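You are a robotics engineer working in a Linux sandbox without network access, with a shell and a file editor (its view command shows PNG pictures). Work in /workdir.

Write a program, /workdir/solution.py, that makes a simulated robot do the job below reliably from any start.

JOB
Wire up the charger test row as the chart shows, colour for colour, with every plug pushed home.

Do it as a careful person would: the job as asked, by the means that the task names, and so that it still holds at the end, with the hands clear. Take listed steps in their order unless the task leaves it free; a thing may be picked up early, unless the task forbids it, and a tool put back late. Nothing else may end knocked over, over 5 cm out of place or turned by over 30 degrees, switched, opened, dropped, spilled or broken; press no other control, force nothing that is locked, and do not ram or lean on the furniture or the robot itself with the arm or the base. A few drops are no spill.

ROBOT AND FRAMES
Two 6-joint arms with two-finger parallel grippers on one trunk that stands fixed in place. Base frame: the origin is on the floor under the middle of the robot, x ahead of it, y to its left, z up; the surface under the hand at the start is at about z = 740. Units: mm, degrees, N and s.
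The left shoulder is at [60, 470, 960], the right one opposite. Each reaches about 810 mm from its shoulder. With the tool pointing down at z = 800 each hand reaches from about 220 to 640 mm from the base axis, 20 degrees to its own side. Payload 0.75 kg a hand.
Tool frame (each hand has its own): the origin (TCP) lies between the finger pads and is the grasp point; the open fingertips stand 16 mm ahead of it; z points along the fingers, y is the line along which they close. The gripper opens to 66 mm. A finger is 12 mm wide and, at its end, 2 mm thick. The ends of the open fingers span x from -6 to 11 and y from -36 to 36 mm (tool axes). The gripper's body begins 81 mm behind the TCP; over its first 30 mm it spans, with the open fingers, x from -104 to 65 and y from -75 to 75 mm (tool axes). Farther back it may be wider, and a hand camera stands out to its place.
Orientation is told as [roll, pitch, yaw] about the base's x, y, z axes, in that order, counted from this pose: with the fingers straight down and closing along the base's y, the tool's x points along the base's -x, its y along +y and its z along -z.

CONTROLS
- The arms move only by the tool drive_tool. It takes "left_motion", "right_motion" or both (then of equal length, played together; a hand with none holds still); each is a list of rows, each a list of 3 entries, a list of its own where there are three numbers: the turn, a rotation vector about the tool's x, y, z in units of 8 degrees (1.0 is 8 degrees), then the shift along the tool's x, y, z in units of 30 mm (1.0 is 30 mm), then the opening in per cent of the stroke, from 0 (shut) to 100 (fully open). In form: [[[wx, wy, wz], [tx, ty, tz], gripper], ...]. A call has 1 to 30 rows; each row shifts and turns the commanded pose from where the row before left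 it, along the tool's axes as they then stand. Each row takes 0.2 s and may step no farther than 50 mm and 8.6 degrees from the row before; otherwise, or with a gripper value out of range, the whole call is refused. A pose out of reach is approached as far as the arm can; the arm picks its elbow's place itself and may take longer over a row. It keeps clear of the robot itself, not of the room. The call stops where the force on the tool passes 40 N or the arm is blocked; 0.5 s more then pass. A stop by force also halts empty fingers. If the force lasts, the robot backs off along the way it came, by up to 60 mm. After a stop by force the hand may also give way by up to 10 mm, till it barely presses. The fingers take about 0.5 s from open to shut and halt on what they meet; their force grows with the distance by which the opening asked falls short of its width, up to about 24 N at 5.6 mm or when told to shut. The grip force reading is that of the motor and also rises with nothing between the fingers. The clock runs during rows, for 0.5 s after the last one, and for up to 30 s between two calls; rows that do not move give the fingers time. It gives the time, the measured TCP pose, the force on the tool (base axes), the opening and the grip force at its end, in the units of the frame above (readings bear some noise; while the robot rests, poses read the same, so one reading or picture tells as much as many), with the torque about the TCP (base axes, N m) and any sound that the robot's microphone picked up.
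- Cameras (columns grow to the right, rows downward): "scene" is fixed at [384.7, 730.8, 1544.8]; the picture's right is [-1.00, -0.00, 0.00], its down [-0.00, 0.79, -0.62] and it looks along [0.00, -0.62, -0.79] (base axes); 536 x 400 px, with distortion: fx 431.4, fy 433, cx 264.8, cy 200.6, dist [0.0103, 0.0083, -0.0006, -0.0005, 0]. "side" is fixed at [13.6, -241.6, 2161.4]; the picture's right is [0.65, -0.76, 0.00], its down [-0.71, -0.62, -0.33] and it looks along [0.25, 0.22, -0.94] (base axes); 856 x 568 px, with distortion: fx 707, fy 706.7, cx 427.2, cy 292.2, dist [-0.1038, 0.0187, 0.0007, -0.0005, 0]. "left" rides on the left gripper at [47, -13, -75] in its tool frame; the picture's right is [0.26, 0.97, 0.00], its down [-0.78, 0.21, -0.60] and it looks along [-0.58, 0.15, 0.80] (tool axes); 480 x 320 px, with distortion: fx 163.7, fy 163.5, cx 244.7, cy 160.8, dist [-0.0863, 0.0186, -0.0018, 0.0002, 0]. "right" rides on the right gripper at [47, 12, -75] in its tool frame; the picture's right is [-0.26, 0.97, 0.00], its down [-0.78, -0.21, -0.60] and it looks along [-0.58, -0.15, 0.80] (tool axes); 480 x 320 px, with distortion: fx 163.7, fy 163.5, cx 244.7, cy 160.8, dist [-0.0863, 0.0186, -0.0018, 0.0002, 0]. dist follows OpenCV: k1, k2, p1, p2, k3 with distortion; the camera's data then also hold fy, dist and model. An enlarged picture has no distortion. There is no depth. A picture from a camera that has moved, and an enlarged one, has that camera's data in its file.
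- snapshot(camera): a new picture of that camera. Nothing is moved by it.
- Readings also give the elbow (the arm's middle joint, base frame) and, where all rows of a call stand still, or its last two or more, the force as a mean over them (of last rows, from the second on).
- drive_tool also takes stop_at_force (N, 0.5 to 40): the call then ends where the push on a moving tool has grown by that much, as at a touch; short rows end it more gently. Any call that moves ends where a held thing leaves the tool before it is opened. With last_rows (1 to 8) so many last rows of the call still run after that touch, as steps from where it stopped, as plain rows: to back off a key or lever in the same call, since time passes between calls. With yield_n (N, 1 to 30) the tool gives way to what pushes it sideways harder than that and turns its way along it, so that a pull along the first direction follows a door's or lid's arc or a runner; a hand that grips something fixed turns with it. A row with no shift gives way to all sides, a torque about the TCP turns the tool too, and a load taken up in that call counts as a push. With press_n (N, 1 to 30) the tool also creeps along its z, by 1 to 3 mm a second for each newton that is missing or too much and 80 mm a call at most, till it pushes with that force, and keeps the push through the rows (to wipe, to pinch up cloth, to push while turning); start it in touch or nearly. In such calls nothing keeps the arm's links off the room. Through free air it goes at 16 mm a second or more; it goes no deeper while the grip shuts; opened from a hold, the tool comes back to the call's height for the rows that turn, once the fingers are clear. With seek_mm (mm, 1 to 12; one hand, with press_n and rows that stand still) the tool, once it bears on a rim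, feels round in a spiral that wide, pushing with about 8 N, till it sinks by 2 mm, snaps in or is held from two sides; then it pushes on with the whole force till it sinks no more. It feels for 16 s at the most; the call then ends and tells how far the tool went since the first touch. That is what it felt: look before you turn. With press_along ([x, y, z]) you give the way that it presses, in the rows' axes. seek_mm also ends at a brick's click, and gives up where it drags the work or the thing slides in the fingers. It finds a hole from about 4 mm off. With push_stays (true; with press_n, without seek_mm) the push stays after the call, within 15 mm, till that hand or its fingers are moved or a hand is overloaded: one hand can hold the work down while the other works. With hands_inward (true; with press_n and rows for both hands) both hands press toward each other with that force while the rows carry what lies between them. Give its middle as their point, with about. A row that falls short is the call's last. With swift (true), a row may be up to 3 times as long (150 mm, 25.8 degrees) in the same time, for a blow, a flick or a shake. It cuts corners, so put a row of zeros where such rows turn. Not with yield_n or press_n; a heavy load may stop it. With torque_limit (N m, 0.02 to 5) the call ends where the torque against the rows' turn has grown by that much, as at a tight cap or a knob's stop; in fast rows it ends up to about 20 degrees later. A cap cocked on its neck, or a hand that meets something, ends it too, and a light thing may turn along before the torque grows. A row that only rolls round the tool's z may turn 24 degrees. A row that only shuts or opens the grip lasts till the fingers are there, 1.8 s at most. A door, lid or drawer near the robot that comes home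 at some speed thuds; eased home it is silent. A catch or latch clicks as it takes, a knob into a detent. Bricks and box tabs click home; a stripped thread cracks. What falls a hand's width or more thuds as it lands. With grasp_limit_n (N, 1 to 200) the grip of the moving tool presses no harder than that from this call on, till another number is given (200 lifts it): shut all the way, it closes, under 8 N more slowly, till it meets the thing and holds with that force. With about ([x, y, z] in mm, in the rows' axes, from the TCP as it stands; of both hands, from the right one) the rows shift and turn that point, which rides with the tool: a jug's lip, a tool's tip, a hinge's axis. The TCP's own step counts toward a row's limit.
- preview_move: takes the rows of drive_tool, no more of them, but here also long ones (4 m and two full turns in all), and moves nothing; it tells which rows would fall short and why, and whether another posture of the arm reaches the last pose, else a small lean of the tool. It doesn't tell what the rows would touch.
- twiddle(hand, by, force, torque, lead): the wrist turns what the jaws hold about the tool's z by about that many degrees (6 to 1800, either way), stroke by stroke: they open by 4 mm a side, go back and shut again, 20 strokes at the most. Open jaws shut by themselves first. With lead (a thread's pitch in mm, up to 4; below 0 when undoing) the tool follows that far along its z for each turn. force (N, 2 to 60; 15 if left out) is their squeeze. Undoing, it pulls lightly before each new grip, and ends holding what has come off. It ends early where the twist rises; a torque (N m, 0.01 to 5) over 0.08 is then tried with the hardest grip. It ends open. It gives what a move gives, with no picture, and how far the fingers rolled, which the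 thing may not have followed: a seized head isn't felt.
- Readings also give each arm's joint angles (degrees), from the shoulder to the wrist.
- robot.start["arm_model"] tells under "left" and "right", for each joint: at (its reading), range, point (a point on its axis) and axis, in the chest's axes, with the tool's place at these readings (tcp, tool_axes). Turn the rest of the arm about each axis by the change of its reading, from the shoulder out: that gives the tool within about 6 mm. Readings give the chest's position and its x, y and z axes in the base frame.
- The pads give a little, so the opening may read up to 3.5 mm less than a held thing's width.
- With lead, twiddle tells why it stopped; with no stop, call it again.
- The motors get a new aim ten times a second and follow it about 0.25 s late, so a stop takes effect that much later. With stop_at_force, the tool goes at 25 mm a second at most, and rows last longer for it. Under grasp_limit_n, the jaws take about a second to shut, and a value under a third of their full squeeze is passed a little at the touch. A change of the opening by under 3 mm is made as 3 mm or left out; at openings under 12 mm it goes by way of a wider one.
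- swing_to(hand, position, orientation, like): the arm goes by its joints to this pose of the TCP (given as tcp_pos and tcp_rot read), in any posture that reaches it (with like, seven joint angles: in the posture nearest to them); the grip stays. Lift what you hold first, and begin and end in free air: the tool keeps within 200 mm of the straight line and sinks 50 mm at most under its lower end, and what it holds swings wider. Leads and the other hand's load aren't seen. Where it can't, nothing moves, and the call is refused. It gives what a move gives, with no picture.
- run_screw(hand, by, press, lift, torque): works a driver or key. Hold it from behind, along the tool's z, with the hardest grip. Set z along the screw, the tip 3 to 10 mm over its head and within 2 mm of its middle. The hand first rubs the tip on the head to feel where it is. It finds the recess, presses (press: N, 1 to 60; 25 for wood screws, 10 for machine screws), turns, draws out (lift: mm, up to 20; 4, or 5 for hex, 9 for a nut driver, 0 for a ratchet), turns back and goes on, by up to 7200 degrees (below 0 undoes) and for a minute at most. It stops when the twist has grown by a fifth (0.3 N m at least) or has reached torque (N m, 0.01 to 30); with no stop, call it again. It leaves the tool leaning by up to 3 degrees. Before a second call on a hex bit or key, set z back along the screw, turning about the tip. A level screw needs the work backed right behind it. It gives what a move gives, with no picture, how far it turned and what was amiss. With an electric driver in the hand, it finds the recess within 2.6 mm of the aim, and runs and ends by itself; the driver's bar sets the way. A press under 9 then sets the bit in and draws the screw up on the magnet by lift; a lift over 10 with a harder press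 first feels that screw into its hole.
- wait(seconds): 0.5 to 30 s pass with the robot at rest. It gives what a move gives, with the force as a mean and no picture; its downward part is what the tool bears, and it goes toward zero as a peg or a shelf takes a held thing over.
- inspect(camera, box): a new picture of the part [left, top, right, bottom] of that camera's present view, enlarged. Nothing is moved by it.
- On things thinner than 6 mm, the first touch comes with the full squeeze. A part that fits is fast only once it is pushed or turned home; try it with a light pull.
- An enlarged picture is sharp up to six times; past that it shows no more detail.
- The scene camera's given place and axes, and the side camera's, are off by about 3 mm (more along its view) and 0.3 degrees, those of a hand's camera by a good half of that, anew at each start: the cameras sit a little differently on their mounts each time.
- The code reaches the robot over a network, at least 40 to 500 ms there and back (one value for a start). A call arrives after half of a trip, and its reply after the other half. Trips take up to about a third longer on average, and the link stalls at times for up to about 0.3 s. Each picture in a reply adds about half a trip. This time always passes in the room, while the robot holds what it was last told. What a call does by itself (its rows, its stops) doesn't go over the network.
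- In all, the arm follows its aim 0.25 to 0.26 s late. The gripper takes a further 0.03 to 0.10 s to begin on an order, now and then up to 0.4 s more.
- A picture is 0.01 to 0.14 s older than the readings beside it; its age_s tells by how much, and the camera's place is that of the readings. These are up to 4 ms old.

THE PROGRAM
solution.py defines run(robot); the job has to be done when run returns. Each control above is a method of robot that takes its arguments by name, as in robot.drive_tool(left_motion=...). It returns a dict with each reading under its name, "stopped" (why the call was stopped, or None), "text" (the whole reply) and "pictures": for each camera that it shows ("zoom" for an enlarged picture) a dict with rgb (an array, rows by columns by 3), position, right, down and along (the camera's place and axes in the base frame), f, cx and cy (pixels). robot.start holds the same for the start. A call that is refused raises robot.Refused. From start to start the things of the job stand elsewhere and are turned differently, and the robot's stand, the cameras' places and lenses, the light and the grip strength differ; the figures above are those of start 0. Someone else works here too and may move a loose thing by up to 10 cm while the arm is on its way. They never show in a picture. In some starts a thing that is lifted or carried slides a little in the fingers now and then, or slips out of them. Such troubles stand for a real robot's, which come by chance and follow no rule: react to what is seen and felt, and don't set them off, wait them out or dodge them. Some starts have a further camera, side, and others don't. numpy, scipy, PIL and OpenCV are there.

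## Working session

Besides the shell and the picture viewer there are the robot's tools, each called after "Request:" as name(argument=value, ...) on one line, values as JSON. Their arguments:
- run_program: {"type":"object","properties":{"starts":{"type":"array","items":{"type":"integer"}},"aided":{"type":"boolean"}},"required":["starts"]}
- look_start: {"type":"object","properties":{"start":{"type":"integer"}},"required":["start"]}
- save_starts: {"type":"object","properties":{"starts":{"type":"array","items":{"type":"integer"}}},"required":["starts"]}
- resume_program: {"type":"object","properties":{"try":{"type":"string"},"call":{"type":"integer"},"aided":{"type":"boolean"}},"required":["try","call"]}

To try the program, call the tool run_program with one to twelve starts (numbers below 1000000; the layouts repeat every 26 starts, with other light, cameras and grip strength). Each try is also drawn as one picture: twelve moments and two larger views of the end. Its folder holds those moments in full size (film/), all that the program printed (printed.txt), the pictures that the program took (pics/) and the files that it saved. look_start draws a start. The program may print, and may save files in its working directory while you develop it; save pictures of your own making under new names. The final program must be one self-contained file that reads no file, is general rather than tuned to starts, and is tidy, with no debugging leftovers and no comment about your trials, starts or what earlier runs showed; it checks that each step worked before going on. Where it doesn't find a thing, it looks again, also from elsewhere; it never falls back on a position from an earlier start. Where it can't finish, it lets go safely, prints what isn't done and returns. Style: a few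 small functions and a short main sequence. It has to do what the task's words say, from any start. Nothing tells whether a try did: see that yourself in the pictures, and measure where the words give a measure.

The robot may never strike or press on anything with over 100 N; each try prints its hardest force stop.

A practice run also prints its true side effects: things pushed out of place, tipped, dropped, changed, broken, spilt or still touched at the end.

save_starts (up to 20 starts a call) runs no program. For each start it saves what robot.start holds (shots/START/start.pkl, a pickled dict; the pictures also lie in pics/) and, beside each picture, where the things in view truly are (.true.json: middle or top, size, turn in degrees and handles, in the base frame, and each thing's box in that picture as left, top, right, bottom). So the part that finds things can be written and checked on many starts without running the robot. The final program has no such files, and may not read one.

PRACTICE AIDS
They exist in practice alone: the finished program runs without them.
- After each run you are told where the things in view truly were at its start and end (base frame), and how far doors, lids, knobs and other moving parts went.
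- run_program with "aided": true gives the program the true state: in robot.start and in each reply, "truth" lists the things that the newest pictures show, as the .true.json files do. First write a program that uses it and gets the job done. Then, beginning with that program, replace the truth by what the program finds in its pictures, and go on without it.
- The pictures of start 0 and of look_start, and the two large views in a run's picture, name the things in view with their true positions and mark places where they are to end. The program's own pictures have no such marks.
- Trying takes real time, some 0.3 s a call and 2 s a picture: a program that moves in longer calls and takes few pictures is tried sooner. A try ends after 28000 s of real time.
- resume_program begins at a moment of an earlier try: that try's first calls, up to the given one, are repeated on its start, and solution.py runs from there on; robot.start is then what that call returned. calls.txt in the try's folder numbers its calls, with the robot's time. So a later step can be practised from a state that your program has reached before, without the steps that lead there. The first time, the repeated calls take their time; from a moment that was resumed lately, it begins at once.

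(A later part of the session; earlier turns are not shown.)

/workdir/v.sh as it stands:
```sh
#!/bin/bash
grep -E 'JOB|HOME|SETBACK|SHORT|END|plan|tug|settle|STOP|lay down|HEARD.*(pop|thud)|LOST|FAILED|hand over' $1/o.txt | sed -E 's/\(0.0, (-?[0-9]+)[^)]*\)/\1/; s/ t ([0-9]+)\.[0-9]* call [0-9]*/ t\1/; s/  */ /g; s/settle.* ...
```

```bash
cd /workdir && ls && wc -l src/*.py && ./v.sh runs/025_start5 200 | head -150
```

```text
D.pkl
F.pkl
P.pkl
__pycache__
a1.py
an8.py
an8b.py
an9.py
ba.py
base.py
build.sh
cal1.py
dbg.py
e1.py
e10.py
e2.py
e3.py
e4.py
e5.py
e6.py
e7.py
e8.py
e9.py
ins.py
k1.py
k2.py
k3.py
k4.py
k5.py
k6.py
lib.py
libx.py
m.png
m_scene0.png
m_scene12.png
m_scene18.png
m_scene24.png
m_scene6.png
mont.py
old
ortho.py
pics
plot.py
pr.py
q1.py
reach.py
res.py
rows.pkl
rowv.py
runs
shots
solution.py
src
start0
t1.py
t2.py
t3.py
t4.py
t5.py
t6.py
trk.py
v.sh
x1.py
  259 src/arm.py
  186 src/geo.py
  778 src/job.py
  181 src/model.py
  362 src/vision.py
 1766 total

yellow 179 [-144 -104 100] ASIDE#0 t84|stage R 0 (20, 0) r 1 cl 0|lay down [-220 20 90] tw 0
yellow 179 [-219 21 90] ASIDE#1 t128|stage L 0 (20, 0) r -0 cl 0|lay down [-100 120 60] tw -1
yellow 27 [-83 -439 -80] ASIDE#0 t172
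black -99 [-107 -247 -80] ASIDE#0 t180|stage R 0 (20, 0) r 0 cl 0|lay down [-100 -140 -30] tw 1
yellow 27 [-152 -207 -80] ASIDE#0 t219|stage R 0 (20, 0) r 2 cl 0|lay down [-100 -100 0] tw -1
orange -346 [-3 -433 -80]#0 t260|stage R 1 (5, 12) r -3 cl 0|lay down [-100 -400 -90] tw 4
orange -219 [-38 -104 100]#0 t298|stage R 1 (20, -22) r -10 cl 0|lay down [-100 -280 -60] tw -14
orange -219 [-80 -264 -30]#1 t351|insert R 0 (30, 0) r 1 cl 0|HOME
orange -346 [-101 -409 -90]#1 t413
orange -346 [-117 -437 -60]#1 t417|insert R 0 (30, 0) r 1 cl 0|HOME
yellow 179 [-99 119 60]#2 t480|insert L 0 (25, 0) r 1 cl 4|HOME
yellow 27 [-99 -129 -20]#1 t541
yellow 27 [-114 -82 -80]#1 t544|insert L 0 (30, 0) r -1 cl 0|HOME
white -179 [-173 74 -90]#0 t624|stage L 0 (20, 0) r -0 cl 2|lay down [-160 -200 -60] tw -0
white -27 [-134 408 90]#0 t678
white -179 [-182 -203 -70]#1 t685|stage R 0 (20, 0) r 1 cl 9|lay down [-100 -120 0] tw -0|THUD
white -179 [-99 -137 -20]#2 t732|insert R 0 (30, 0) r 0 cl 0|HOME
white -27 False#0 t789
white -27 [-195 61 100]#0 t811|insert L 0 (30, 0) r -0 cl 0|HOME
red 219 [-30 78 -80]#0 t867|None None inf None r 20 cl 0|tug red [-45 254 -66] L 1 by [-99 83 0]
red 346 [-51 452 50]#0 t899|insert L 0 (20, 0) r 1 cl 0|HOME
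red 219 [-67 167 -60]#1 t961|stage L 1 (20, 22) r 0 cl 23|lay down [-100 220 0] tw 2
red 219 [-83 206 10]#2 t1011|insert L 0 (20, 0) r -1 cl 4|settle 1|HOME
green 139 False#0 t1173|SETBACK outer no piece of the cord can be reached
green 139 False#1 t1251|SETBACK outer no piece of the cord can be reached
green 139 False#2 t1256|SETBACK outer no piece of the cord can be reached
green 139 False#3 t1260|SETBACK outer no piece of the cord can be reached
green -292 False#0 t1265|SETBACK outer no piece of the cord can be reached
green -292 False#1 t1270|SETBACK outer no piece of the cord can be reached
green -292 False#2 t1274|SETBACK outer no piece of the cord can be reached
green -292 False#3 t1278|SETBACK outer no piece of the cord can be reached
green 139 False#4 t1282|SETBACK outer no piece of the cord can be reached
green -292 False#4 t1286|SETBACK outer no piece of the cord can be reached
black 99 [-117 162 80]#0 t1289|insert L 0 (30, 0) r 7 cl 0|STOP force|
black -99 [-83 -183 -30]#1 t1314|stage R 0 (20, 0) r -4 cl 6|lay down [-120 -200 0] tw 2|POP
LOST white -179 True
LOST white -27 False
LOST yellow 179 True
yellow 179 [-16 180 0]#3 t1375|stage L 0 (20, 0) r -4 cl 0|POP|lay down [-120 180 -30] tw -1
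white -179 [-15 -180 1]#3 t1431|stage R 0 (20, -12) r -0 cl 2|STOP force|
black 99 [-131 107 70]#1 t1454|insert L 0 (30, 0) r -0 cl 0|STOP force|
black 99 [-131 113 70]#2 t1478|insert L 0 (30, 0) r -1 cl 0|HOME
black -99 False#2 t1534
white -27 [-78 -10 50]#1 t1542|insert L 0 (30, 0) r -0 cl 0|HOME
white -179 [-14 -180 10]#4 t1606|stage R 1 (20, -12) r -4 cl 0|POP|lay down [-100 -140 0] tw -1
white -179 [-91 -147 -20]#5 t1661|insert R 0 (30, 6) r 12 cl 0|HOME
black -99 [-120 -203 -60]#2 t1782|insert R 0 (30, 0) r -0 cl 0|HOME
yellow 179 [-106 167 -30]#4 t1854
yellow 179 False#4 t1860
yellow 179 [-97 190 60]#4 t1867
yellow 179 False#4 t1871
yellow 179 [-38 56 -50]#4 t1880
yellow 179 False#4 t1884
yellow 179 [-31 58 -40]#4 t1893
yellow 179 False#4 t1896|tug yellow [-89 146 -66] L 0 by [-99 -83 0]|POP
LOST yellow 27 False
LOST black -99 True
black -99 [-15 -100 2]#3 t1990|stage R 0 (20, 12) r 13 cl 0|POP|lay down [-100 -120 0] tw 0
yellow 27 [-86 0 -20]#2 t2043|insert L 0 (25, 0) r -0 cl 0|HOME
yellow 179 [-130 203 160]#5 t2099|stage L 0 (20, -12) r -1 cl 7|lay down [-160 140 -90] tw -1
black -99 [-102 -129 -30]#4 t2141|insert L 0 (30, 0) r 1 cl 0|STOP force|STOP force|STOP force|HOME
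blue 292 [-254 313 90]#0 t2247|insert L 0 (20, 0) r 0 cl 0|HOME
blue -139 [-273 -318 -90]#0 t2309
blue -139 False#0 t2316
blue -139 [-266 -237 -100]#0 t2327|stage R 0 (20, -12) r -5 cl 0|lay down [-160 -200 -30] tw -4
blue -139 [-156 -204 -50]#1 t2374|insert R 0 (30, 0) r -0 cl 0|HOME
green 139 False#5 t2432|SETBACK outer no piece of the cord can be reached
green -292 False#5 t2507|SETBACK outer no piece of the cord can be reached
green 139 False#6 t2512|SETBACK outer no piece of the cord can be reached
green -292 False#6 t2516|SETBACK outer no piece of the cord can be reached
green 139 False#7 t2521|SETBACK outer no piece of the cord can be reached
green -292 False#7 t2525|SETBACK outer no piece of the cord can be reached
yellow 179 [-180 192 150]#6 t2530|insert L 1 (20, 8) r 17 cl 0|settle -1|SETBACK out of reach|lay down [-220 160 90] tw -1
yellow 179 [-232 191 130]#7 t2572
yellow 179 [-194 218 90]#7 t2575|stage L 0 (20, 12) r 13 cl 0|lay down [-120 140 30] tw -1
yellow 179 [-120 146 20]#8 t2616|insert L 0 (20, 8) r 17 cl 4|HOME
green 139 False#8 t2675|SETBACK outer no piece of the cord can be reached
green -292 False#8 t2742|SETBACK outer no piece of the cord can be reached
green 139 False#9 t2746|SETBACK outer no piece of the cord can be reached
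green -292 False#9 t2751|SETBACK outer no piece of the cord can be reached
green 139 False#10 t2755|SETBACK outer no piece of the cord can be reached
green -292 False#10 t2759|SETBACK outer no piece of the cord can be reached
green 139 False#11 t2762|SETBACK outer no piece of the cord can be reached
green -292 False#11 t2766|SETBACK outer no piece of the cord can be reached
green 139 False#12 t2769|SETBACK outer no piece of the cord can be reached
green -292 False#12 t2773|SETBACK outer no piece of the cord can be reached
green 139 False#13 t2777|SETBACK outer no piece of the cord can be reached
green -292 False#13 t2780|SETBACK outer no piece of the cord can be reached
green 139 False#14 t2784|SETBACK outer no piece of the cord can be reached
green -292 False#14 t2787|SETBACK outer no piece of the cord can be reached
green 139 False#15 t2791|SETBACK outer no piece of the cord can be reached
green -292 False#15 t2794|SETBACK outer no piece of the cord can be reached
LOST red 219 True
red 219 [-15 220 1]#3 t2819|stage L 0 (20, 0) r 2 cl 0|POP|lay down [-120 280 60] tw -0
red 219 [-122 271 90]#4 t2877|insert L 1 (20, -13) r -27 cl 0|settle 0|HOME
END 12 {'green': [139, (0, -292, 29)]} real 2563
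```

```bash
cd /workdir && cat src/job.py
```

```text
# ---------------------------------------------------------------- planning

MOST_TRIES = 16                                         # for one socket
WEDGE = 6.0                                             # an opening that neither pinches nor gathers cords
Job = namedtuple('Job', 'colour socket plug aside')     # aside: the plug is only to be laid out of the way
Way = namedtuple('Way', 'cost kind arm tilt held')      # held is the pose of what is taken in the tool's frame
NO_WAY = Way(np.inf, None, None, None, None)


def cheapest(ways):
    return min([NO_WAY, *ways], key=first)


def jaws(colour):
    """The opening with which the fingers come down around a plug."""
    return 2 * half_size(colour)[1] + 11


@lru_cache(None)
def hold(tilt, roll=0, along=-1, depth=4.8, yaw=0):
    """A plug's pose in the tool's frame: the hand leans back by tilt and aside by roll,
    and its fingertips reach depth below the plug's axis."""
    axes = euler(roll, 0, 0) @ euler(0, -tilt, yaw) @ FINGERS_DOWN
    lowest = (corners((-6.2, -12, 16.3), (6.2, 12, 16.3)) @ axes.T)[:, 2].min()
    return inverse(pose(along * X - axes[:, 2] * (lowest + depth) / axes[2, 2], axes))


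def unrolled(plug):
    return rolled(plug, -roll_of(plug))


def twist(held, period=180):
    """How far the pads are rolled about a held plug's axis from lying flat on its sides."""
    return wrapped(np.degrees(np.arctan2(held[1, 2], held[1, 1])), period)


def tilt_of(held):
    return np.degrees(np.arctan2(held[2, 0], -held[0, 0]))


def upright(held, colour):
    """Of the poses in which a held plug looks the same, the one with its top toward the hand."""
    return min((rolled(held, roll) for roll in range(0, 360, period(colour))), key=lambda T: T[0, 0] * T[1, 1])


def misfit(held, colour, opening):
    """How far the opening of the fingers is from what they would read on a plug held like this."""
    return abs(3 + 2 * (half_size(colour) - 2) @ abs(held[1, :3]) - opening)


def pinched(held, colour, opening):
    """The poses that a plug may have once the pads have shut on it, the likeliest first."""
    ahead = unit(held[:3, 0] * [1, 0, 1])
    held = pose(held[:3, 3] * [1, 0, 1], turn(np.cross(held[:3, 0], ahead)) @ held[:3, :3])
    flat = round(twist(held, 90))
    poses = [upright(rolled(held, roll), colour) for roll in {0, flat, flat + 90 * (colour in USB)}]
    return sorted(poses, key=lambda T: misfit(T, colour, opening))


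class Cell:
    """The robot and what is known of its workplace."""

    def __init__(self, robot, row):
        self.calibration = Calibration(row)
        self.arms = [Arm(robot, side, self.calibration) for side in ('left', 'right')]
        self.bench = Bench(row)
        self.wired = set()
        self.hanging = []           # jobs for plugs that are in their sockets but not home
        self.tries = Counter()      # by socket, and failed pushes by socket and arm
        self.active = self.lead = None

    @property
    def row(self):
        return self.arms[0].errors[0]

    @property
    def obstacles(self):
        return BOXES + [(socket - np.array([42, 9, 7]), socket + np.array([0, 9, 7])) for socket in self.wired]

    def heard(self, sound):
        return sum(arm.sounds.count(sound) for arm in self.arms)

    def open_sockets(self, colour):
        return [socket for socket in CHART[colour] if socket not in self.wired]

    def slack(self, colour, points):
        """How much of a lead is left over when it runs from its wired end to points."""
        for end in set(CHART[colour]) & self.wired:
            return lead_length(colour) - 45 - np.linalg.norm(points[..., :2] - (end - 45 * X)[:2], axis=-1)
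        return np.full(points.shape[:-1], 1000.0)

    def room(self, T, opening):
        """The gap between the fixed things and the hand at a pose or on its way down to it."""
        points = apply(T, hand_points(opening))
        low = points[points[:, 2] < 100]
        near = low[low[:, 0] > -60]
        return min(apply(self.row, low)[:, 0].min(initial=np.inf) - STAND[1][0],
                   points[hand_points(opening)[:, 2] < -10, 2].min() - 4,
                   *(gap_to(near, *box) for box in self.obstacles))

    def effort(self, arm, T, opening, margin=4.0):
        """The cost of bringing a hand down to a pose: infinite if it can't get there."""
        cost = arm.strain(T) + 0.3 * arm.strain(raised(T, 70))
        room = self.room(T, opening) if cost < np.inf else 0
        return cost + max(0, margin + 4 - room) / 6 if room > margin else np.inf

    def park(self, arm):
        side = 1 if arm.side == 'left' else -1
        arm.travel(arm.posture(inverse(self.row) @ pose([330, side * 440, BENCH_HEIGHT + 240], FINGERS_DOWN)))

    def use(self, arm):
        """Give one arm the room over the bench."""
        if self.active not in (None, arm):
            self.park(self.active)
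        self.active = arm
        return arm

    def note(self, view):
        self.bench.paint(view, self.row, self.obstacles)


def best_roll(cell, arm, held, colour, socket):
    """Cost and roll of the easiest way to push a held plug into its socket."""
    opening, plumb = 2 * half_size(colour)[1] + 4, -twist(held)
    rolls = [0] if colour in USB else plumb + np.array([0, -12, 12, -24, 24])
    efforts = [cell.effort(arm, seated(socket, roll) @ inverse(held), opening, margin=0.5) for roll in rolls]
    return min((effort + abs(roll - plumb) / 30, roll) for effort, roll in zip(efforts, rolls))


def insertions(cell, colour, socket):
    """The hands and holds with which a socket can be served, if not far worse than the best."""
    ways = []
    for arm, tilt in product(cell.arms, (20, 25, 30, 35, 39)):
        cost = best_roll(cell, arm, hold(tilt), colour, socket)[0] + 1.5 * cell.tries[socket, arm]
        ways.append(Way(cost + abs(tilt - 31) / 25, 'insert', arm, tilt, hold(tilt)))
    return [way for way in ways if way.cost < cheapest(ways).cost + 1.2]


def direct_way(cell, job, ways):
    """The easiest of these ways for a plug as it lies. A rolled one is taken high up, with the hand rolled too."""
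    roll, options = roll_of(job.plug), []
    leans = {0, int(np.clip(roll / 2, -24, 24)) * (abs(roll) > 8)}
    for way, lean in product(ways, leans):
        held = hold(way.tilt, lean, depth=2.5 + abs(lean) / 5) if abs(roll) > 8 else way.held
        T = unrolled(job.plug) @ inverse(held)
        effort = cell.effort(way.arm, T, jaws(job.colour))
        if effort < 2.5 and abs(roll - lean) < 27 and not way.arm.winds(T, seated(job.socket) @ inverse(way.held)):
            options.append(way._replace(cost=way.cost + 0.5 * effort + abs(roll - lean) / 20, held=held))
    return cheapest(options)


def staging_way(cell, colour, plug):
    """The easiest grasp of any kind. Among other leads the fingertips stay above their cords."""
    along = min((-1, -7, 6), key=lambda along: cell.bench.clutter(colour, plug, along) + abs(along + 1) / 150)
    depth = 2.0 if cell.bench.clutter(colour, plug, along) > 0.03 else 4.8
    ways, best = [], (roll_of(plug) if abs(roll_of(plug)) < 52 else wrapped(roll_of(plug), 90)) / 2
    for arm, tilt, roll, yaw in product(cell.arms, (5, 20, 35), (0, -12, 12, -22, 22), (0, 180)):
        held = hold(tilt, roll, along, max(depth, min(5.5, abs(roll) / 4)), yaw)
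        cost = cell.effort(arm, unrolled(plug) @ inverse(held), jaws(colour))
        ways.append(Way(cost + abs(roll - best) / 15 + yaw / 120 + abs(tilt - 20) / 60, 'stage', arm, tilt, held))
    return cheapest(ways)


def plan(cell, job):
    """How to take a plug: straight for its socket if that can be done, else to lay it somewhere better."""
    way, tries = NO_WAY, cell.tries[job.socket]
    if not job.aside and tries % 4 != 3 and cell.bench.clutter(job.colour, job.plug) < 0.04 + 0.015 * tries:
        way = direct_way(cell, job, insertions(cell, job.colour, job.socket))
    return way if way.kind else staging_way(cell, job.colour, job.plug)


def tugging_way(cell, colour, point):
    """A way to pinch a lead's cord near a point, and the piece of cord that it is for."""
    ends = set(CHART[colour]) & cell.wired
    pieces = [(distance(piece[:3, 3], point) / 40 + 15 * cell.bench.clutter(colour, piece), piece)
              for piece in cell.bench.cord_pieces(colour) if all(distance(piece[:3, 3], end) > 110 for end in ends)]
    best = NO_WAY, None
    for cost, piece in sorted(pieces, key=first):
        if cost > best[0].cost:
            break
        for arm, tilt, roll, yaw in product(cell.arms, (2, 12), (0, -14, 14), (0, 180)):
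            held = hold(tilt, roll, 0, CORD, yaw)
            total = cost + cell.effort(arm, piece @ inverse(held), 20) + abs(roll) / 10 + tilt / 30
            if total < best[0].cost:
                best = Way(total, 'tug', arm, tilt, held), piece
    return best


def tug_shift(cell, way, colour, piece, end):
    """The level shift of a pinched piece of cord that best draws the lead's end to the open middle of the bench."""
    start, options = piece[:3, 3], [(np.inf, np.zeros(3))]
    trail, middle = distance(start, end), np.array([-160, np.mean(CHART[colour], axis=0)[1], 0])
    for length, angle in product((50, 90, 130), range(0, 360, 20)):
        shift = length * euler(0, 0, angle) @ X
        drawn = start + shift - unit(start + shift - end) * min(trail, distance(start + shift, end))
        if start[0] + shift[0] < -70 and cell.slack(colour, start + shift) > trail:
            effort = cell.effort(way.arm, pose(shift + 10 * Z) @ piece @ inverse(way.held), 20)
            remaining = np.linalg.norm((drawn - middle) * [1, 0.3, 0])
            options.append((remaining - 0.2 * distance(drawn, end) + 10 * effort, shift))
    return min(options, key=first)[1]


def traps(lead, socket, points, sag=165):
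    """Whether plugs at these points would hook their cords round a wired lead on their way to a socket.
    sag is how far that lead's loop is taken to reach out from the row."""
    ends = np.array(CHART[lead])[:, 1] - socket[1]
    nearer = ends[abs(ends).argmin()]
    beyond = (points[..., 1] - socket[1]) * nearer > 0.9 * nearer ** 2
    return beyond & (points[..., 0] > -sag) & (ends.prod() > 0) & (abs(nearer) > 60)


def crowding(cell, colour, places):
    """How much of the room that a plug and the fingers need at these places is taken by other leads."""
    return cell.bench.shares(cell.bench.foreign(colour), places, np.linspace(-24, 28, 14), np.linspace(-30, 30, 16))


def staging_spots(cell, job):
    """Costs and poses of places within the lead's reach where a plug might be laid, the cheapest first.
    A cord keeps a sharp bend, so the plug should point away from where its cord comes from."""
    colour, socket, plug, _ = job
    places = np.array(list(product(range(-240, -90, 20), range(-440, 441, 20), range(-90, 91, 30))), float)
    places = places[cell.slack(colour, places) > 60]
    shift, trail = (places[:, :2] - apply(plug, -back * X)[:2] for back in (0, 120))
    shift, swing = np.linalg.norm(shift, axis=1), abs(wrapped(places[:, 2] - heading(plug)))
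    bend = wrapped(places[:, 2] - np.degrees(np.arctan2(trail[:, 1], trail[:, 0])))
    chance = np.random.default_rng(cell.tries[socket]).random(len(places)) * (1 + cell.tries[socket]) / 4
    costs = (25 * crowding(cell, colour, places) + shift / 200 + (bend / 90) ** 2 + 2 * ((shift < 35) & (swing < 25))
             + np.linalg.norm(places[:, :2] - socket[:2], axis=1) / 300 + abs(places[:, 2]) / 200 + chance
             + 4 * sum(traps(lead, socket, places, np.inf) for lead in LEADS))
    return [(costs[i], lying(*places[i])) for i in np.argsort(costs)[:1500]]


def release_pose(spot, held, colour, lean):
    """The tool's pose that lays a held plug on a spot with the hand rolled by lean."""
    T = rolled(spot, lean - twist(held)) @ inverse(held)
    points = hand_points(jaws(colour))
    heights = apply(T, points)[:, 2] - 8 * (points[:, 2] < -10)
    return raised(T, 2.5 - min(heights.min(), underside(T @ held, colour) + 1))


def staging_pose(cell, job, arm, held):
    """The tool's pose that lays a held plug flat where it can go straight to its socket, or the next best thing."""
    colour, lean, ways = job.colour, twist(held), insertions(cell, job.colour, job.socket)
    if abs(lean) > 70:
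        lean = -np.copysign(90, roll_of(job.plug)) * (-1) ** (cell.tries[job.socket] // 3)
    start = release_pose(lying(*job.plug[:2, 3], heading(job.plug)), held, colour, 0)

    def unhandy(spot):
        jobs = (job._replace(plug=spot @ pose(axes=euler(0, 0, off))) for off in (0, -20, 20))
        return sum(direct_way(cell, turned, ways).cost >= cheapest(ways).cost + 1.2 for turned in jobs)

    least, best = np.inf, start
    for cost, spot in staging_spots(cell, job):
        for most, extra in ((45, 0), (20, 1))[:1 + (abs(lean) > 20)]:
            if cost + extra < least:
                T = release_pose(spot, held, colour, np.clip(lean, -most, most))
                if cell.effort(arm, T, jaws(colour), margin=6) < 2 and not arm.winds(start, T):
                    least, best = min((least, best), (cost + extra + 0.9 * unhandy(spot), T), key=first)
    return best


def loose_ends(cell, colour):
    """A job for each loose plug of a lead on the map, else one without a plug for each open socket."""
    sockets = cell.open_sockets(colour)
    plugs = cell.bench.plugs(colour)[:len(sockets)] if sockets else []
    middle = np.mean([plug[1, 3] for plug in plugs]) if len(plugs) > 1 else None
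    lefts = [plug[1, 0] > 0 if middle is None else plug[1, 3] > middle for plug in plugs]
    jobs = [Job(colour, sockets[0 if is_left else -1], plug, False) for plug, is_left in zip(plugs, lefts)]
    jobs = jobs or [Job(colour, socket, None, False) for socket in sockets]
    return [job for job in jobs if cell.tries[job.socket] < MOST_TRIES]


def pull(job):
    """How far a plug's way to its socket draws its lead along. Below 0 it folds the cord back."""
    return (job.socket[1] - job.plug[1, 3]) * (1 if job.socket == CHART[job.colour][0] else -1)


def next_job(cell):
    """What to go on with. A begun lead is finished first, else the one nearest to the row goes next.
    No plug is to be shut in under another's socket or trapped in another's loop."""
    jobs = [job for colour in LEADS for job in loose_ends(cell, colour)]
    found = [job for job in jobs if job.plug is not None]

    def victims(job):
        return [other for other in found if cell.tries[other.socket] < 3
                and len(cell.open_sockets(job.colour)) == 2 and traps(job.colour, other.socket, other.plug[:3, 3])]

    def cost(job):
        colour, socket, plug, _ = job
        shuts_in = any(other.colour != colour and other.plug[0, 3] > -70 and abs(other.plug[1, 3] - socket[1]) < 90
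                       for other in found)
        total = (2 * len(cell.open_sockets(colour)) - 3 * (colour == cell.lead) + 1.5 * max(0, cell.tries[socket] - 3)
                 + 5 * shuts_in + 2 * bool(victims(job)))
< truncated lines 296-435 >
... = (0,) if colour in USB else (0, -30, 30)
    guesses = [(inverse(view.pose) @ pose(-out * X) @ seated(socket, roll), 0) for out, roll in product((0, 5), rolls)]
    fit = fit_plug(view, colour, guesses, spread([3, 2, 0.8], [8, 2, 4]), 3)
    log('CHECK', colour, socket, fit.found, round(fit.share, 2), (view.pose @ fit.pose)[:3, 3] - seated(socket)[:3, 3], rpyof(view.pose @ fit.pose))  #D
    return view.pose @ fit.pose if fit.found > 15 and fit.share > 0.45 else None


def is_home(plug):
    return plug is not None and plug[0, 3] > -BODY - 2.0


def check_row(cell):
    """Look at every plug that was pushed in, twice if in doubt, and give up those that are not home."""
    for middle in sorted((*STATIONS, SUPPLY, METER), reverse=cell.active.side == 'left'):
        ends = [(colour, end) for colour in LEADS for end in set(CHART[colour]) & cell.wired if abs(end[1] - middle) < 70]
        view = ends and overlook(cell, np.mean([end for _, end in ends], axis=0) - 22 * X, 2.2, height=200)
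        if ends: rec_view(cell.active, view, ('check', ends))  #D
        for colour, socket in ends:
            plug = sight_seated(view, colour, socket)
            if not is_home(plug):
                plug = sight_seated(overlook(cell, socket - 14 * X, 4, height=170), colour, socket)
            if not is_home(plug):
                log('LOST', colour, socket, plug is not None)  #D
                cell.wired.remove(socket)
                cell.bench.disturb(colour, np.array(socket))
                if plug is not None and cell.tries[socket] < MOST_TRIES:
                    cell.hanging.append(Job(colour, socket, rolled(unrolled(plug), wrapped(roll_of(plug), 90)), False))
    return True


# ---------------------------------------------------------------- handling

def lower(glide, give=1.2):
    """Bring a gliding hand down onto its target or onto what is in the way. Gives how far above the target it ends."""
    free = None
    for _ in range(10):
        error = glide.error
        if error[2] < give and np.hypot(*error[:2]) < 1.5:
            break
        glide.step(-error * [1, 1, min(1, max(3, 0.55 * error[2]) / max(error[2], 1e-6))], gain=0.5)
        log('    l', glide.error, glide.push, glide.arm.force)  #D
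        if free is None or glide.error[2] < error[2] - 1.5:
            free = glide.lead, glide.push[2]
        elif glide.push[2] < free[1] - 3.5 or glide.arm.force[2] > 28:
            glide.lead = free[0]
            glide.step(np.zeros(3))
            break
    log('  lowered', glide.error, glide.push)  #D
    return glide.error[2]


def dive(arm, goal, opening):
    """Go to just over a pose with the jaws nearly shut, so that they part the cords that hang there, and open them."""
    arm.grip = WEDGE
    glide = Glide(arm, 10 * Z, goal, 24 * Z)
    arm.set_grip(opening)
    return glide


def lift(arm, held, colour):
    """Lift a gripped plug. Gives its pose in the tool's frame, and whether that is sure."""
    arm.shift(25 * Z, 50 * Z - 20 * (arm.tool @ held)[:3, 0])
    if arm.opening < 7:
        raise Setback('the fingers are empty')
    view, seen = sight_held(arm, colour, held, 2.5)
    show(view, 'lifted_' + colour, plug=view.plug)  #D
    if seen is None or misfit(seen, colour, arm.opening) > 1.8:
        return pinched(held, colour, arm.opening)[0], False
    sighted = inverse(arm.camera) @ seen
    arm.calibration.centre(arm, sighted[:3, 3])
    return upright(arm.camera @ sighted, colour), True


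def pick(cell, way, colour, plug):
    """Come down around a plug, as a last look shows it, and take it up."""
    arm = cell.use(way.arm)
    dive(arm, unrolled(plug) @ inverse(way.held), jaws(colour))
    view = arm.look(plug[:3, 3], 3.5)
    seen = sight_plug(view, colour, [(plug, -2), *resting_poses(plug, colour, view.pose[:3, 3])], 3)
    if seen is None or abs(wrapped(roll_of(seen) - roll_of(plug), period(colour))) > 30:
        raise Setback('the plug is not as it was')
    pitch = -np.degrees(np.arcsin(seen[2, 0]))
    goals = [pose(seen[:3, 3], euler(0, share * pitch, heading(seen))) @ inverse(way.held) for share in (1, 0.5, 0)]
    goal = next((T for T in goals if cell.effort(arm, T, jaws(colour), margin=2) < 3.5), goals[-1])
    if lower(Glide(arm, 10 * Z, goal, 15 * Z)) > 6:
        raise Setback('something is under the fingers')
    arm.set_grip(0)
    held = inverse(arm.tool) @ seen
    cell.bench.disturb(colour, plug[:3, 3])
    if seen[2, 3] > 22:
        arm.shift(-22 * X, pace=5)
    return lift(arm, held, colour)


def is_askew(held, wanted):
    step = between(wanted, held)
    return abs(twist(held)) > 7 or abs(np.degrees(step[4])) > 12 or tilt_of(held) > 43 or step[2] < -2.8


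def settle(arm, held, wanted, colour, spot):
    """Press a plug that is askew in the fingers flat on the bench under a light grip, and take it firmly again."""
    log('  settle', pp(spot), 'twist', twist(held), 'step', between(wanted, held) * [1, 1, 1, 57, 57, 57])  #D
    goal = spot @ inverse(wanted)
    glide = Glide(arm, 10 * Z, raised(goal, max(0, -underside(goal @ held, colour))), 12 * Z)
    lower(glide)
    arm.set_grip(0, force=4)
    try:
        for force in (4, 7, 10, 13):
            glide.press(-force * Z)
            if apply(arm.tool, 10 * Z)[2] < apply(goal, 10 * Z)[2]:
                break
    finally:
        arm.set_grip(0)
    tool = arm.tool
    return lift(arm, inverse(tool) @ lying(*(tool @ held)[:2, 3], heading(spot)), colour)


def let_go(arm, opening):
    """Take the strain off the hand, open it and lift it away."""
    arm.relax()
    arm.set_grip(min(66, opening))
    back = -20 * arm.tool[:3, 2]
    arm.shift(back, back + 45 * Z)


def lay_down(cell, job, arm, held):
    goal = staging_pose(cell, job._replace(plug=rolled(unrolled(arm.tool @ held), roll_of(job.plug))), arm, held)
    log('  lay down', pp(goal @ held), 'twist', twist(held))  #D
    lower(Glide(arm, held[:3, 3], goal, 14 * Z), give=1.5)
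    let_go(arm, jaws(job.colour))
    view = arm.look((goal @ held)[:3, 3], 1.6, balance=True)
    cell.note(view)
    show(view, 'laid_' + job.colour)  #D


def tug(cell, colour, end, point):
    """Draw a lead's end out to the open middle of the bench by its cord, taking that near a point."""
    way, piece = tugging_way(cell, colour, point)
    if way.kind:
        look_closely(cell, way, piece)
        way, piece = tugging_way(cell, colour, piece[:3, 3])
    if not way.kind:
        raise Setback('no piece of the cord can be reached')
    arm, shift = cell.use(way.arm), tug_shift(cell, way, colour, piece, end)
    log('  tug', colour, pp(piece), way.arm.side, way.cost, 'by', shift)  #D
    lower(dive(arm, raised(piece, -2.5) @ inverse(way.held), 20), give=0)
    arm.set_grip(0)
    log('  opening', arm.opening); show(arm.look(piece[:3, 3], 3), 'pinch')  #D
    cell.bench.disturb(colour, end)
    arm.shift(25 * Z, shift + 25 * Z, shift + 12 * Z)
    let_go(arm, 20)
    overlook(cell, (end + shift) * [1, 1, 0], 1.7)


def feed(glide, roll, advance, gain=0.4):
    """One step toward the socket, on a ramp from below that keeps the socket in the camera's sight."""
    error = glide.error
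    error = error + euler(roll, 0, 0) @ Z * np.interp(error[0] + advance, (-16, -5), (5, 0))
    glide.step(np.r_[advance, -error[1:]], gain)
    log('    g', glide.error, glide.push, glide.arm.force)  #D


def line_up(arm, held, colour, socket, roll, offset):
    """Bring the tip up to the socket, going by a picture of both. Gives the glide and the hold."""
    goal, lean = pose(socket + offset - TIP * X, euler(roll, 0, 0)), roll + twist(held)
    glide = Glide(arm, apply(held, TIP * X), goal @ inverse(held), euler(lean, 0, 0) @ [-28, 0, -5])
    for _ in range(12):
        feed(glide, lean, 3, gain=0.7)
        if glide.error[0] > -17:
            break
    view, seen = sight_held(arm, colour, held, 1.5)
    if seen is None or not 10 < tilt_of(seen) < 48:
        show(view, 'badheld_' + colour, plug=view.plug)  #D
        raise Setback('the plug has shifted in the fingers')
    outline = partial(row_outline, around=socket, radius=9)
    fit = fit_edges(view, outline, view.pose, spread(1.2, 0.05), (15, 10, 6, 3, 3), 0.2)
    shift = (fit.pose @ inverse(view.pose)) if fit.found >= 7 else np.eye(4)
    log('  socket', fit.found, round(fit.share, 2), apply(shift, socket) - socket)  #D
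    view.pose = fit.pose; show(view, 'socket_' + colour, row=True, plug=view.plug)  #D
    glide.point, glide.target = apply(seen, TIP * X), apply(inverse(shift), socket + offset)
    return glide, seen


def enter(glide, lean):
    """Feed the tip in until it meets resistance. True if that is inside the socket."""
    for _ in range(20):
        depth, off = glide.error[0], np.linalg.norm(glide.error[1:])
        if depth > -1.5 or depth > -3 and off < 0.5:
            break
        feed(glide, lean, 2.2 if depth < -7 else 1.2 if depth < -3 else 0.4)
    free = glide.lead
    for _ in range(7):
        feed(glide, lean, 1.5)
        if glide.error[0] > 2.5:
            break
    glide.lead = free
    if glide.error[0] > -3:
        glide.press(6 * X)
    log('  entered', glide.error)  #D
    return glide.error[0] > 2.5


def press_home(glide):
    """Push straight on, ever harder, till the plug is heard to snap in. Shoulder and elbow take turns at the end."""
    snaps = glide.arm.sounds.count('snap')
    for force, resting in zip((12, 16, 20, 23, 25, 27, 29, 31, 33, 35), (None,) * 4 + (1, 2) * 3):
        if glide.arm.sounds.count('snap') > snaps or not 2 < glide.error[0] < 18:
            break
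        with suppress(Setback):
            glide.press(force * X, resting)


def insert(cell, job, arm, held):
    """Carry a held plug to its socket and push it home. Gives its last pose in the fingers."""
    colour, socket, _, _ = job
    cost, roll = best_roll(cell, arm, held, colour, socket)
    log('  insert cost', cost, 'roll', roll)  #D
    if cost == np.inf:
        raise Setback('no way to the socket with this hold')
    arm.travel(arm.above(arm.posture(pose(socket - (TIP + 28) * X, euler(roll, 0, 0)) @ inverse(held))), pace=25)
    fit = cell.calibration.update(arm, arm.look())
    log('  cal', fit and (fit.found, round(fit.share, 2)), arm.joints)  #D
    snaps, offsets, pushes = cell.heard('snap'), [0 * Z, Z, -Z, Y, -Y], 0
    for _ in range(6):
        glide, seen = line_up(arm, held, colour, socket, roll, offsets[0])
        askew, held = np.degrees(np.linalg.norm(between(held, seen)[3:])), seen
        if askew < 5:
            offsets = offsets[1:] + offsets[:1]
            with suppress(Setback):
                if enter(glide, roll + twist(held)):
                    pushes += 1
                    press_home(glide)
        if cell.heard('snap') > snaps:
            cell.wired.add(socket)
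            log('HOME', colour, socket)  #D
            return held
        arm.relax()
        arm.shift(-(12 + max(0, glide.error[0])) * X, pace=4)
        if pushes == 2:
            break
    cell.tries[socket, arm] += 1
    log('  FAILED')  #D
    return held


def carry(cell, job, way):
    """Take a plug to its socket if the way and the grasp allow it, else lay it down where it is handier."""
    arm, colour, plug = way.arm, job.colour, job.plug
    held, sure = pick(cell, way, colour, plug)
    try:
        if way.kind == 'insert' and abs(twist(held)) < 50 and (not sure or is_askew(held, hold(way.tilt))):
            spot = lying(min(plug[0, 3], -45), plug[1, 3], heading(plug))
            held, sure = settle(arm, held, hold(way.tilt), colour, spot)
        if way.kind == 'insert' and sure:
            held = insert(cell, job, arm, held)
    except Setback:
        log('  SETBACK', sys.exc_info()[1])  #D
        if arm.opening < 7:
            raise
    if job.socket in cell.wired:
        let_go(arm, jaws(colour) - 2)
    else:
        lay_down(cell, job, arm, held)


def prepare_spot(cell, job, way):
    """Look afresh at where the plug is likely to be laid down."""
    held = upright(rolled(way.held, roll_of(job.plug)), job.colour)
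    for _ in range(3):
        spot = (staging_pose(cell, job, way.arm, held) @ held)[:3, 3] * [1, 1, 0]
        if cell.bench.stale[cell.bench.within(spot, 35)].mean() < 0.2:
            break
        overlook(cell, spot, 1.7)


def work_on(cell, job):
    """Bring a plug one step nearer to being home in its socket."""
    colour, socket, plug, _ = job
    log('JOB', colour, socket, plug is not None and pp(plug), 'ASIDE' * job.aside, 'try', cell.tries[socket], 't', max(a.reply['time'] for a in cell.arms), 'call', REC['n'])  #D
    if plug is None:
        survey(cell, colour)
        if not cell.bench.plugs(colour):
            cell.tries[socket] += 1
            showmap(cell)  #D
            tug(cell, colour, *[cell.bench.lost_end(colour)] * 2)
        return
    job = job._replace(plug=plug if plug[2, 3] > 22 else examine(cell, job))
    if job.plug is None:
        return
    way = plan(cell, job)
    log('  plan', way.kind, way.arm and way.arm.side, round(way.cost, 2), way.kind and (way.tilt, round(twist(way.held))), 'lies', rpyof(job.plug)[0], 'clutter', round(100 * cell.bench.clutter(colour, job.plug)))  #D
    cell.tries[socket] += 1
    if not way.kind:
        return tug(cell, colour, job.plug[:3, 3], apply(job.plug, -50 * X))
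    if way.kind == 'stage':
        prepare_spot(cell, job, way)
    carry(cell, job, way)


def attempt(cell, step, *arguments):
    """Do a step. If it goes wrong, free the hand and give None."""
    try:
        return step(cell, *arguments)
    except Setback:
        log('  SETBACK outer', sys.exc_info()[1])  #D
        for _ in range(2 * bool(cell.active)):
            with suppress(Setback):
                return let_go(cell.active, cell.active.opening + 10)


def wire_up(cell):
    """Work until a last look finds nothing left to do. The row is also checked whenever a plug is heard to pop out."""
    checked, pops = False, 0
    for _ in range(200):
        job = next_job(cell) if cell.heard('pop') == pops else None
        if job:
            checked = attempt(cell, work_on, job) and False
        elif checked and cell.heard('pop') == pops:
            break
        else:
            pops = cell.heard('pop')
            checked = attempt(cell, check_row)
        rec_save()  #D


def finish(cell):
    for arm in cell.arms:
        cell.active = arm
        attempt(cell, Cell.park, arm)
    for colour in LEADS:
        if cell.open_sockets(colour):
            print(f'Not done: {len(cell.open_sockets(colour))} plug(s) of the {colour} lead are not home.')


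def run(robot):
    record(robot)  #D
    cell = Cell(robot, locate_row(robot))
    attempt(cell, calibrate)
    survey(cell)
    showmap(cell)  #D
    wire_up(cell)
    finish(cell)
    log('END', len(cell.wired), {c: cell.open_sockets(c) for c in LEADS if cell.open_sockets(c)}, 'real', time.time() - T0)  #D
    final_pictures(robot, cell); rec_save()  #D
```

```bash
cd /workdir && sed -n 294,440p src/job.py
```

```text
        total = (2 * len(cell.open_sockets(colour)) - 3 * (colour == cell.lead) + 1.5 * max(0, cell.tries[socket] - 3)
                 + 5 * shuts_in + 2 * bool(victims(job)))
        if plug is None:
            return total + 2
        trapped = any(traps(lead, socket, plug[:3, 3]) for lead in LEADS if not cell.open_sockets(lead))
        by_stand = (cell.row @ plug)[0, 3] < STAND[1][0] + 40
        return total + 10 * cell.bench.clutter(colour, plug) - plug[0, 3] / 60 + 1.5 * by_stand + 3 * trapped

    if cell.hanging or not jobs:
        return cell.hanging.pop() if cell.hanging else None
    job = min(jobs, key=cost)
    if job.plug is not None:
        job = min((end for end in found if end.colour == job.colour), key=lambda end: cost(end) - max(0, pull(end)) / 60)
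    cell.lead = job.colour
    for victim in sorted(victims(job), key=cost):
        pulling = [end for end in found if end.colour == victim.colour and pull(end) > 80 and cell.tries[end.socket] < 2]
        return (pulling + [victim])[0]._replace(aside=True)
    return job


# ---------------------------------------------------------------- looking

def locate_row(robot):
    """The row's pose in the base frame, from the camera that shows it best. The hands move aside if they hide it."""
    found, aside = [], [[0, 0, 0], [0, 1, 0], 100]
    for _ in range(3):
        for camera in ('scene', 'side', 'left', 'right'):
            if camera in robot.start['pictures']:
                box = [0, 0, *robot.start['pictures'][camera]['rgb'].shape[1::-1]]
                found.append(find_row(View(robot.inspect(camera=camera, box=box)['pictures']['zoom'])))
                log('row', camera, found[-1][0], pp(found[-1][1]))  #D
                if found[-1][0] > 1.0:
                    return found[-1][1]
        robot.drive_tool(left_motion=[aside] * 4, right_motion=[[aside[0], [0, -1, 0], 100]] * 4)
    return max(found, key=first)[1]


def calibrate(cell):
    """Show each hand's camera the row from several sides."""
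    for arm in cell.arms:
        cell.park(arm)
    for arm, side in zip(cell.arms, (1, -1)):
        sound = 0
        for x, y, tilt, yaw in ((-110, 280, 5, 0), (-110, 170, 30, -20), (-120, 330, 25, -60), (-130, 220, 20, 50),
                                (-150, 250, 15, 20), (-140, 360, 10, -30), (-160, 140, 25, 0)):
            q = arm.solve(pose([x, side * y, 125], euler(0, -tilt, side * yaw) @ FINGERS_DOWN))
            if sound < 4 and q is not None:
                cell.use(arm).travel(q)
                view = arm.look(balance=True)
                fit = cell.calibration.update(arm, view, span=(7, 3, 2, 2)[sound])
                sound += fit is not None
                log('cal', arm.side, fit and (fit.found, round(fit.share, 2)), arm.errors[1], pp(cell.row))  #D


def overlook(cell, point, zoom, height=290):
    """Look at a point from above, with the hand that gets there more easily, and note what lies there."""
    views = []
    for arm, tilt, aside in product(cell.arms, (5, -10, 20, -25), (0, 0.3, -0.2)):
        sight = np.array([-np.tan(np.radians(tilt + 7)), aside if arm.side == 'left' else -aside, 1])
        camera, axes = point + height * sight, euler(0, -tilt, 0) @ FINGERS_DOWN
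        T = pose(camera - axes @ arm.camera[:3, 3], axes)
        blocked = hidden(point[None] - 12 * X, unit(sight)[None], cell.row, BOXES)[0] or camera[0] > -10
        cost = arm.strain(T) + 5 * blocked + 3 * abs(aside) + abs(tilt - 5) / 30 + 0.5 * (arm is not cell.active)
        views.append((cost, arm, T))
    _, arm, T = min(views, key=first)
    cell.bench.stale[cell.bench.within(point, 30)] = False
    cell.use(arm).grip = 66.0
    arm.travel(arm.posture(T))
    view = arm.look(point, zoom, balance=True)
    cell.calibration.update(arm, view)
    cell.note(view)
    rec_view(arm, view, ('survey', point)); log('  look', point, arm.side); show(view, 'survey', row=True)  #D
    return view


def survey(cell, colour=None):
    """Look over the bench: all of it, or until a plug of this colour turns up."""
    while not (colour and cell.bench.plugs(colour)):
        point = cell.bench.stalest(colour)
        if point is None:
            break
        attempt(cell, overlook, point, 1.7)


def sight_plug(view, colour, guesses, reach):
    """A loose plug's pose as its outline in a view gives it, or None."""
    guesses = [(inverse(view.pose) @ plug, handicap) for plug, handicap in guesses]
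    fit = fit_plug(view, colour, guesses, spread([reach, reach, 2], np.array([2.2, 1.8, 2.2]) * reach), reach)
    seen = view.pose @ fit.pose
    log('  sight', colour, pp(seen), fit.found, round(fit.share, 2), 'merit', round(fit.merit, 1), 'under', round(underside(seen, colour), 1))  #D
    show(view, 'sight_' + colour, plug=(colour, fit.pose))  #D
    if fit.merit < 10 or fit.share < 0.55:
        return None
    sight = view.pose[:3, 3] - seen[:3, 3]
    seen = pose(sight / sight[2] * max(0, -underside(seen, colour))) @ seen
    return rolled(unrolled(seen), wrapped(roll_of(seen), period(colour)))


def look_closely(cell, way, target):
    """A picture of a place from where the hand will come down on it."""
    arm = cell.use(way.arm)
    arm.grip = WEDGE
    arm.travel(arm.shifted(arm.posture(target @ inverse(way.held)), 75 * Z))
    view = arm.look(target[:3, 3], 2.2, balance=True)
    cell.note(view)
    rec_view(arm, view, ('close', target))  #D
    return view


def examine(cell, job):
    """Look again at a plug that is on the map. Gives its pose, taken as level, or None if there is none."""
    colour, plug, way = job.colour, job.plug, plan(cell, job)
    view = look_closely(cell, way, plug) if way.kind else overlook(cell, plug[:3, 3], 3.0)
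    eye = view.pose[:3, 3]
    near = [other for other in cell.bench.plugs(colour) if distance(other[:3, 3], plug[:3, 3]) < 25]
    plug = near[0] if near else plug
    reverse = [(T @ pose(axes=euler(0, 0, 180)), handicap + 1) for T, handicap in resting_poses(plug, colour, eye)]
    seen = sight_plug(view, colour, [*resting_poses(plug, colour, eye), *reverse[::5]], 4)
    if seen is None:
        cell.bench.mistaken += [(colour, other[:3, 3]) for other in near[:1]]
        return None
    return pose(seen[:3, 3], euler(roll_of(seen), 0, heading(seen)))


def sight_held(arm, colour, held, slack):
    """A picture of the plug in the fingers, and its pose there: None if it is not as it should be."""
    view = arm.look((arm.tool @ held)[:3, 3] + 8 * X, 4)
    rec_view(arm, view, ('held', colour, held, slack))  #D
    guesses = []
    for T, pitch in product(pinched(held, colour, arm.opening)[:2], (0, -9, 9, -18, 18)):
        guess = pose(T[:3, 3], euler(0, pitch, 0) @ T[:3, :3])
        guesses.append((inverse(arm.camera) @ guess, abs(pitch) / 8 + misfit(guess, colour, arm.opening)))
    fit = fit_plug(view, colour, guesses, spread([slack, 1.5, slack], [2 * slack, 2 * slack, 1]), slack)
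    view.hide(apply(fit.pose, corners(-half_size(colour), half_size(colour))), 2)
    log('  held', colour, pp(arm.camera @ fit.pose), fit.found, round(fit.share, 2), 'merit', round(fit.merit, 1), 'open', arm.opening, 'moved', between(held, arm.camera @ fit.pose) * [1, 1, 1, 57, 57, 57])  #D
    view.plug = (colour, fit.pose)  #D
    return view, arm.camera @ fit.pose if fit.found >= 8 and fit.share > 0.45 else None


def sight_seated(view, colour, socket):
    """The pose of the plug in a socket, or None if there is none."""
    rolls = (0,) if colour in USB else (0, -30, 30)
    guesses = [(inverse(view.pose) @ pose(-out * X) @ seated(socket, roll), 0) for out, roll in product((0, 5), rolls)]
    fit = fit_plug(view, colour, guesses, spread([3, 2, 0.8], [8, 2, 4]), 3)
    log('CHECK', colour, socket, fit.found, round(fit.share, 2), (view.pose @ fit.pose)[:3, 3] - seated(socket)[:3, 3], rpyof(view.pose @ fit.pose))  #D
    return view.pose @ fit.pose if fit.found > 15 and fit.share > 0.45 else None
```

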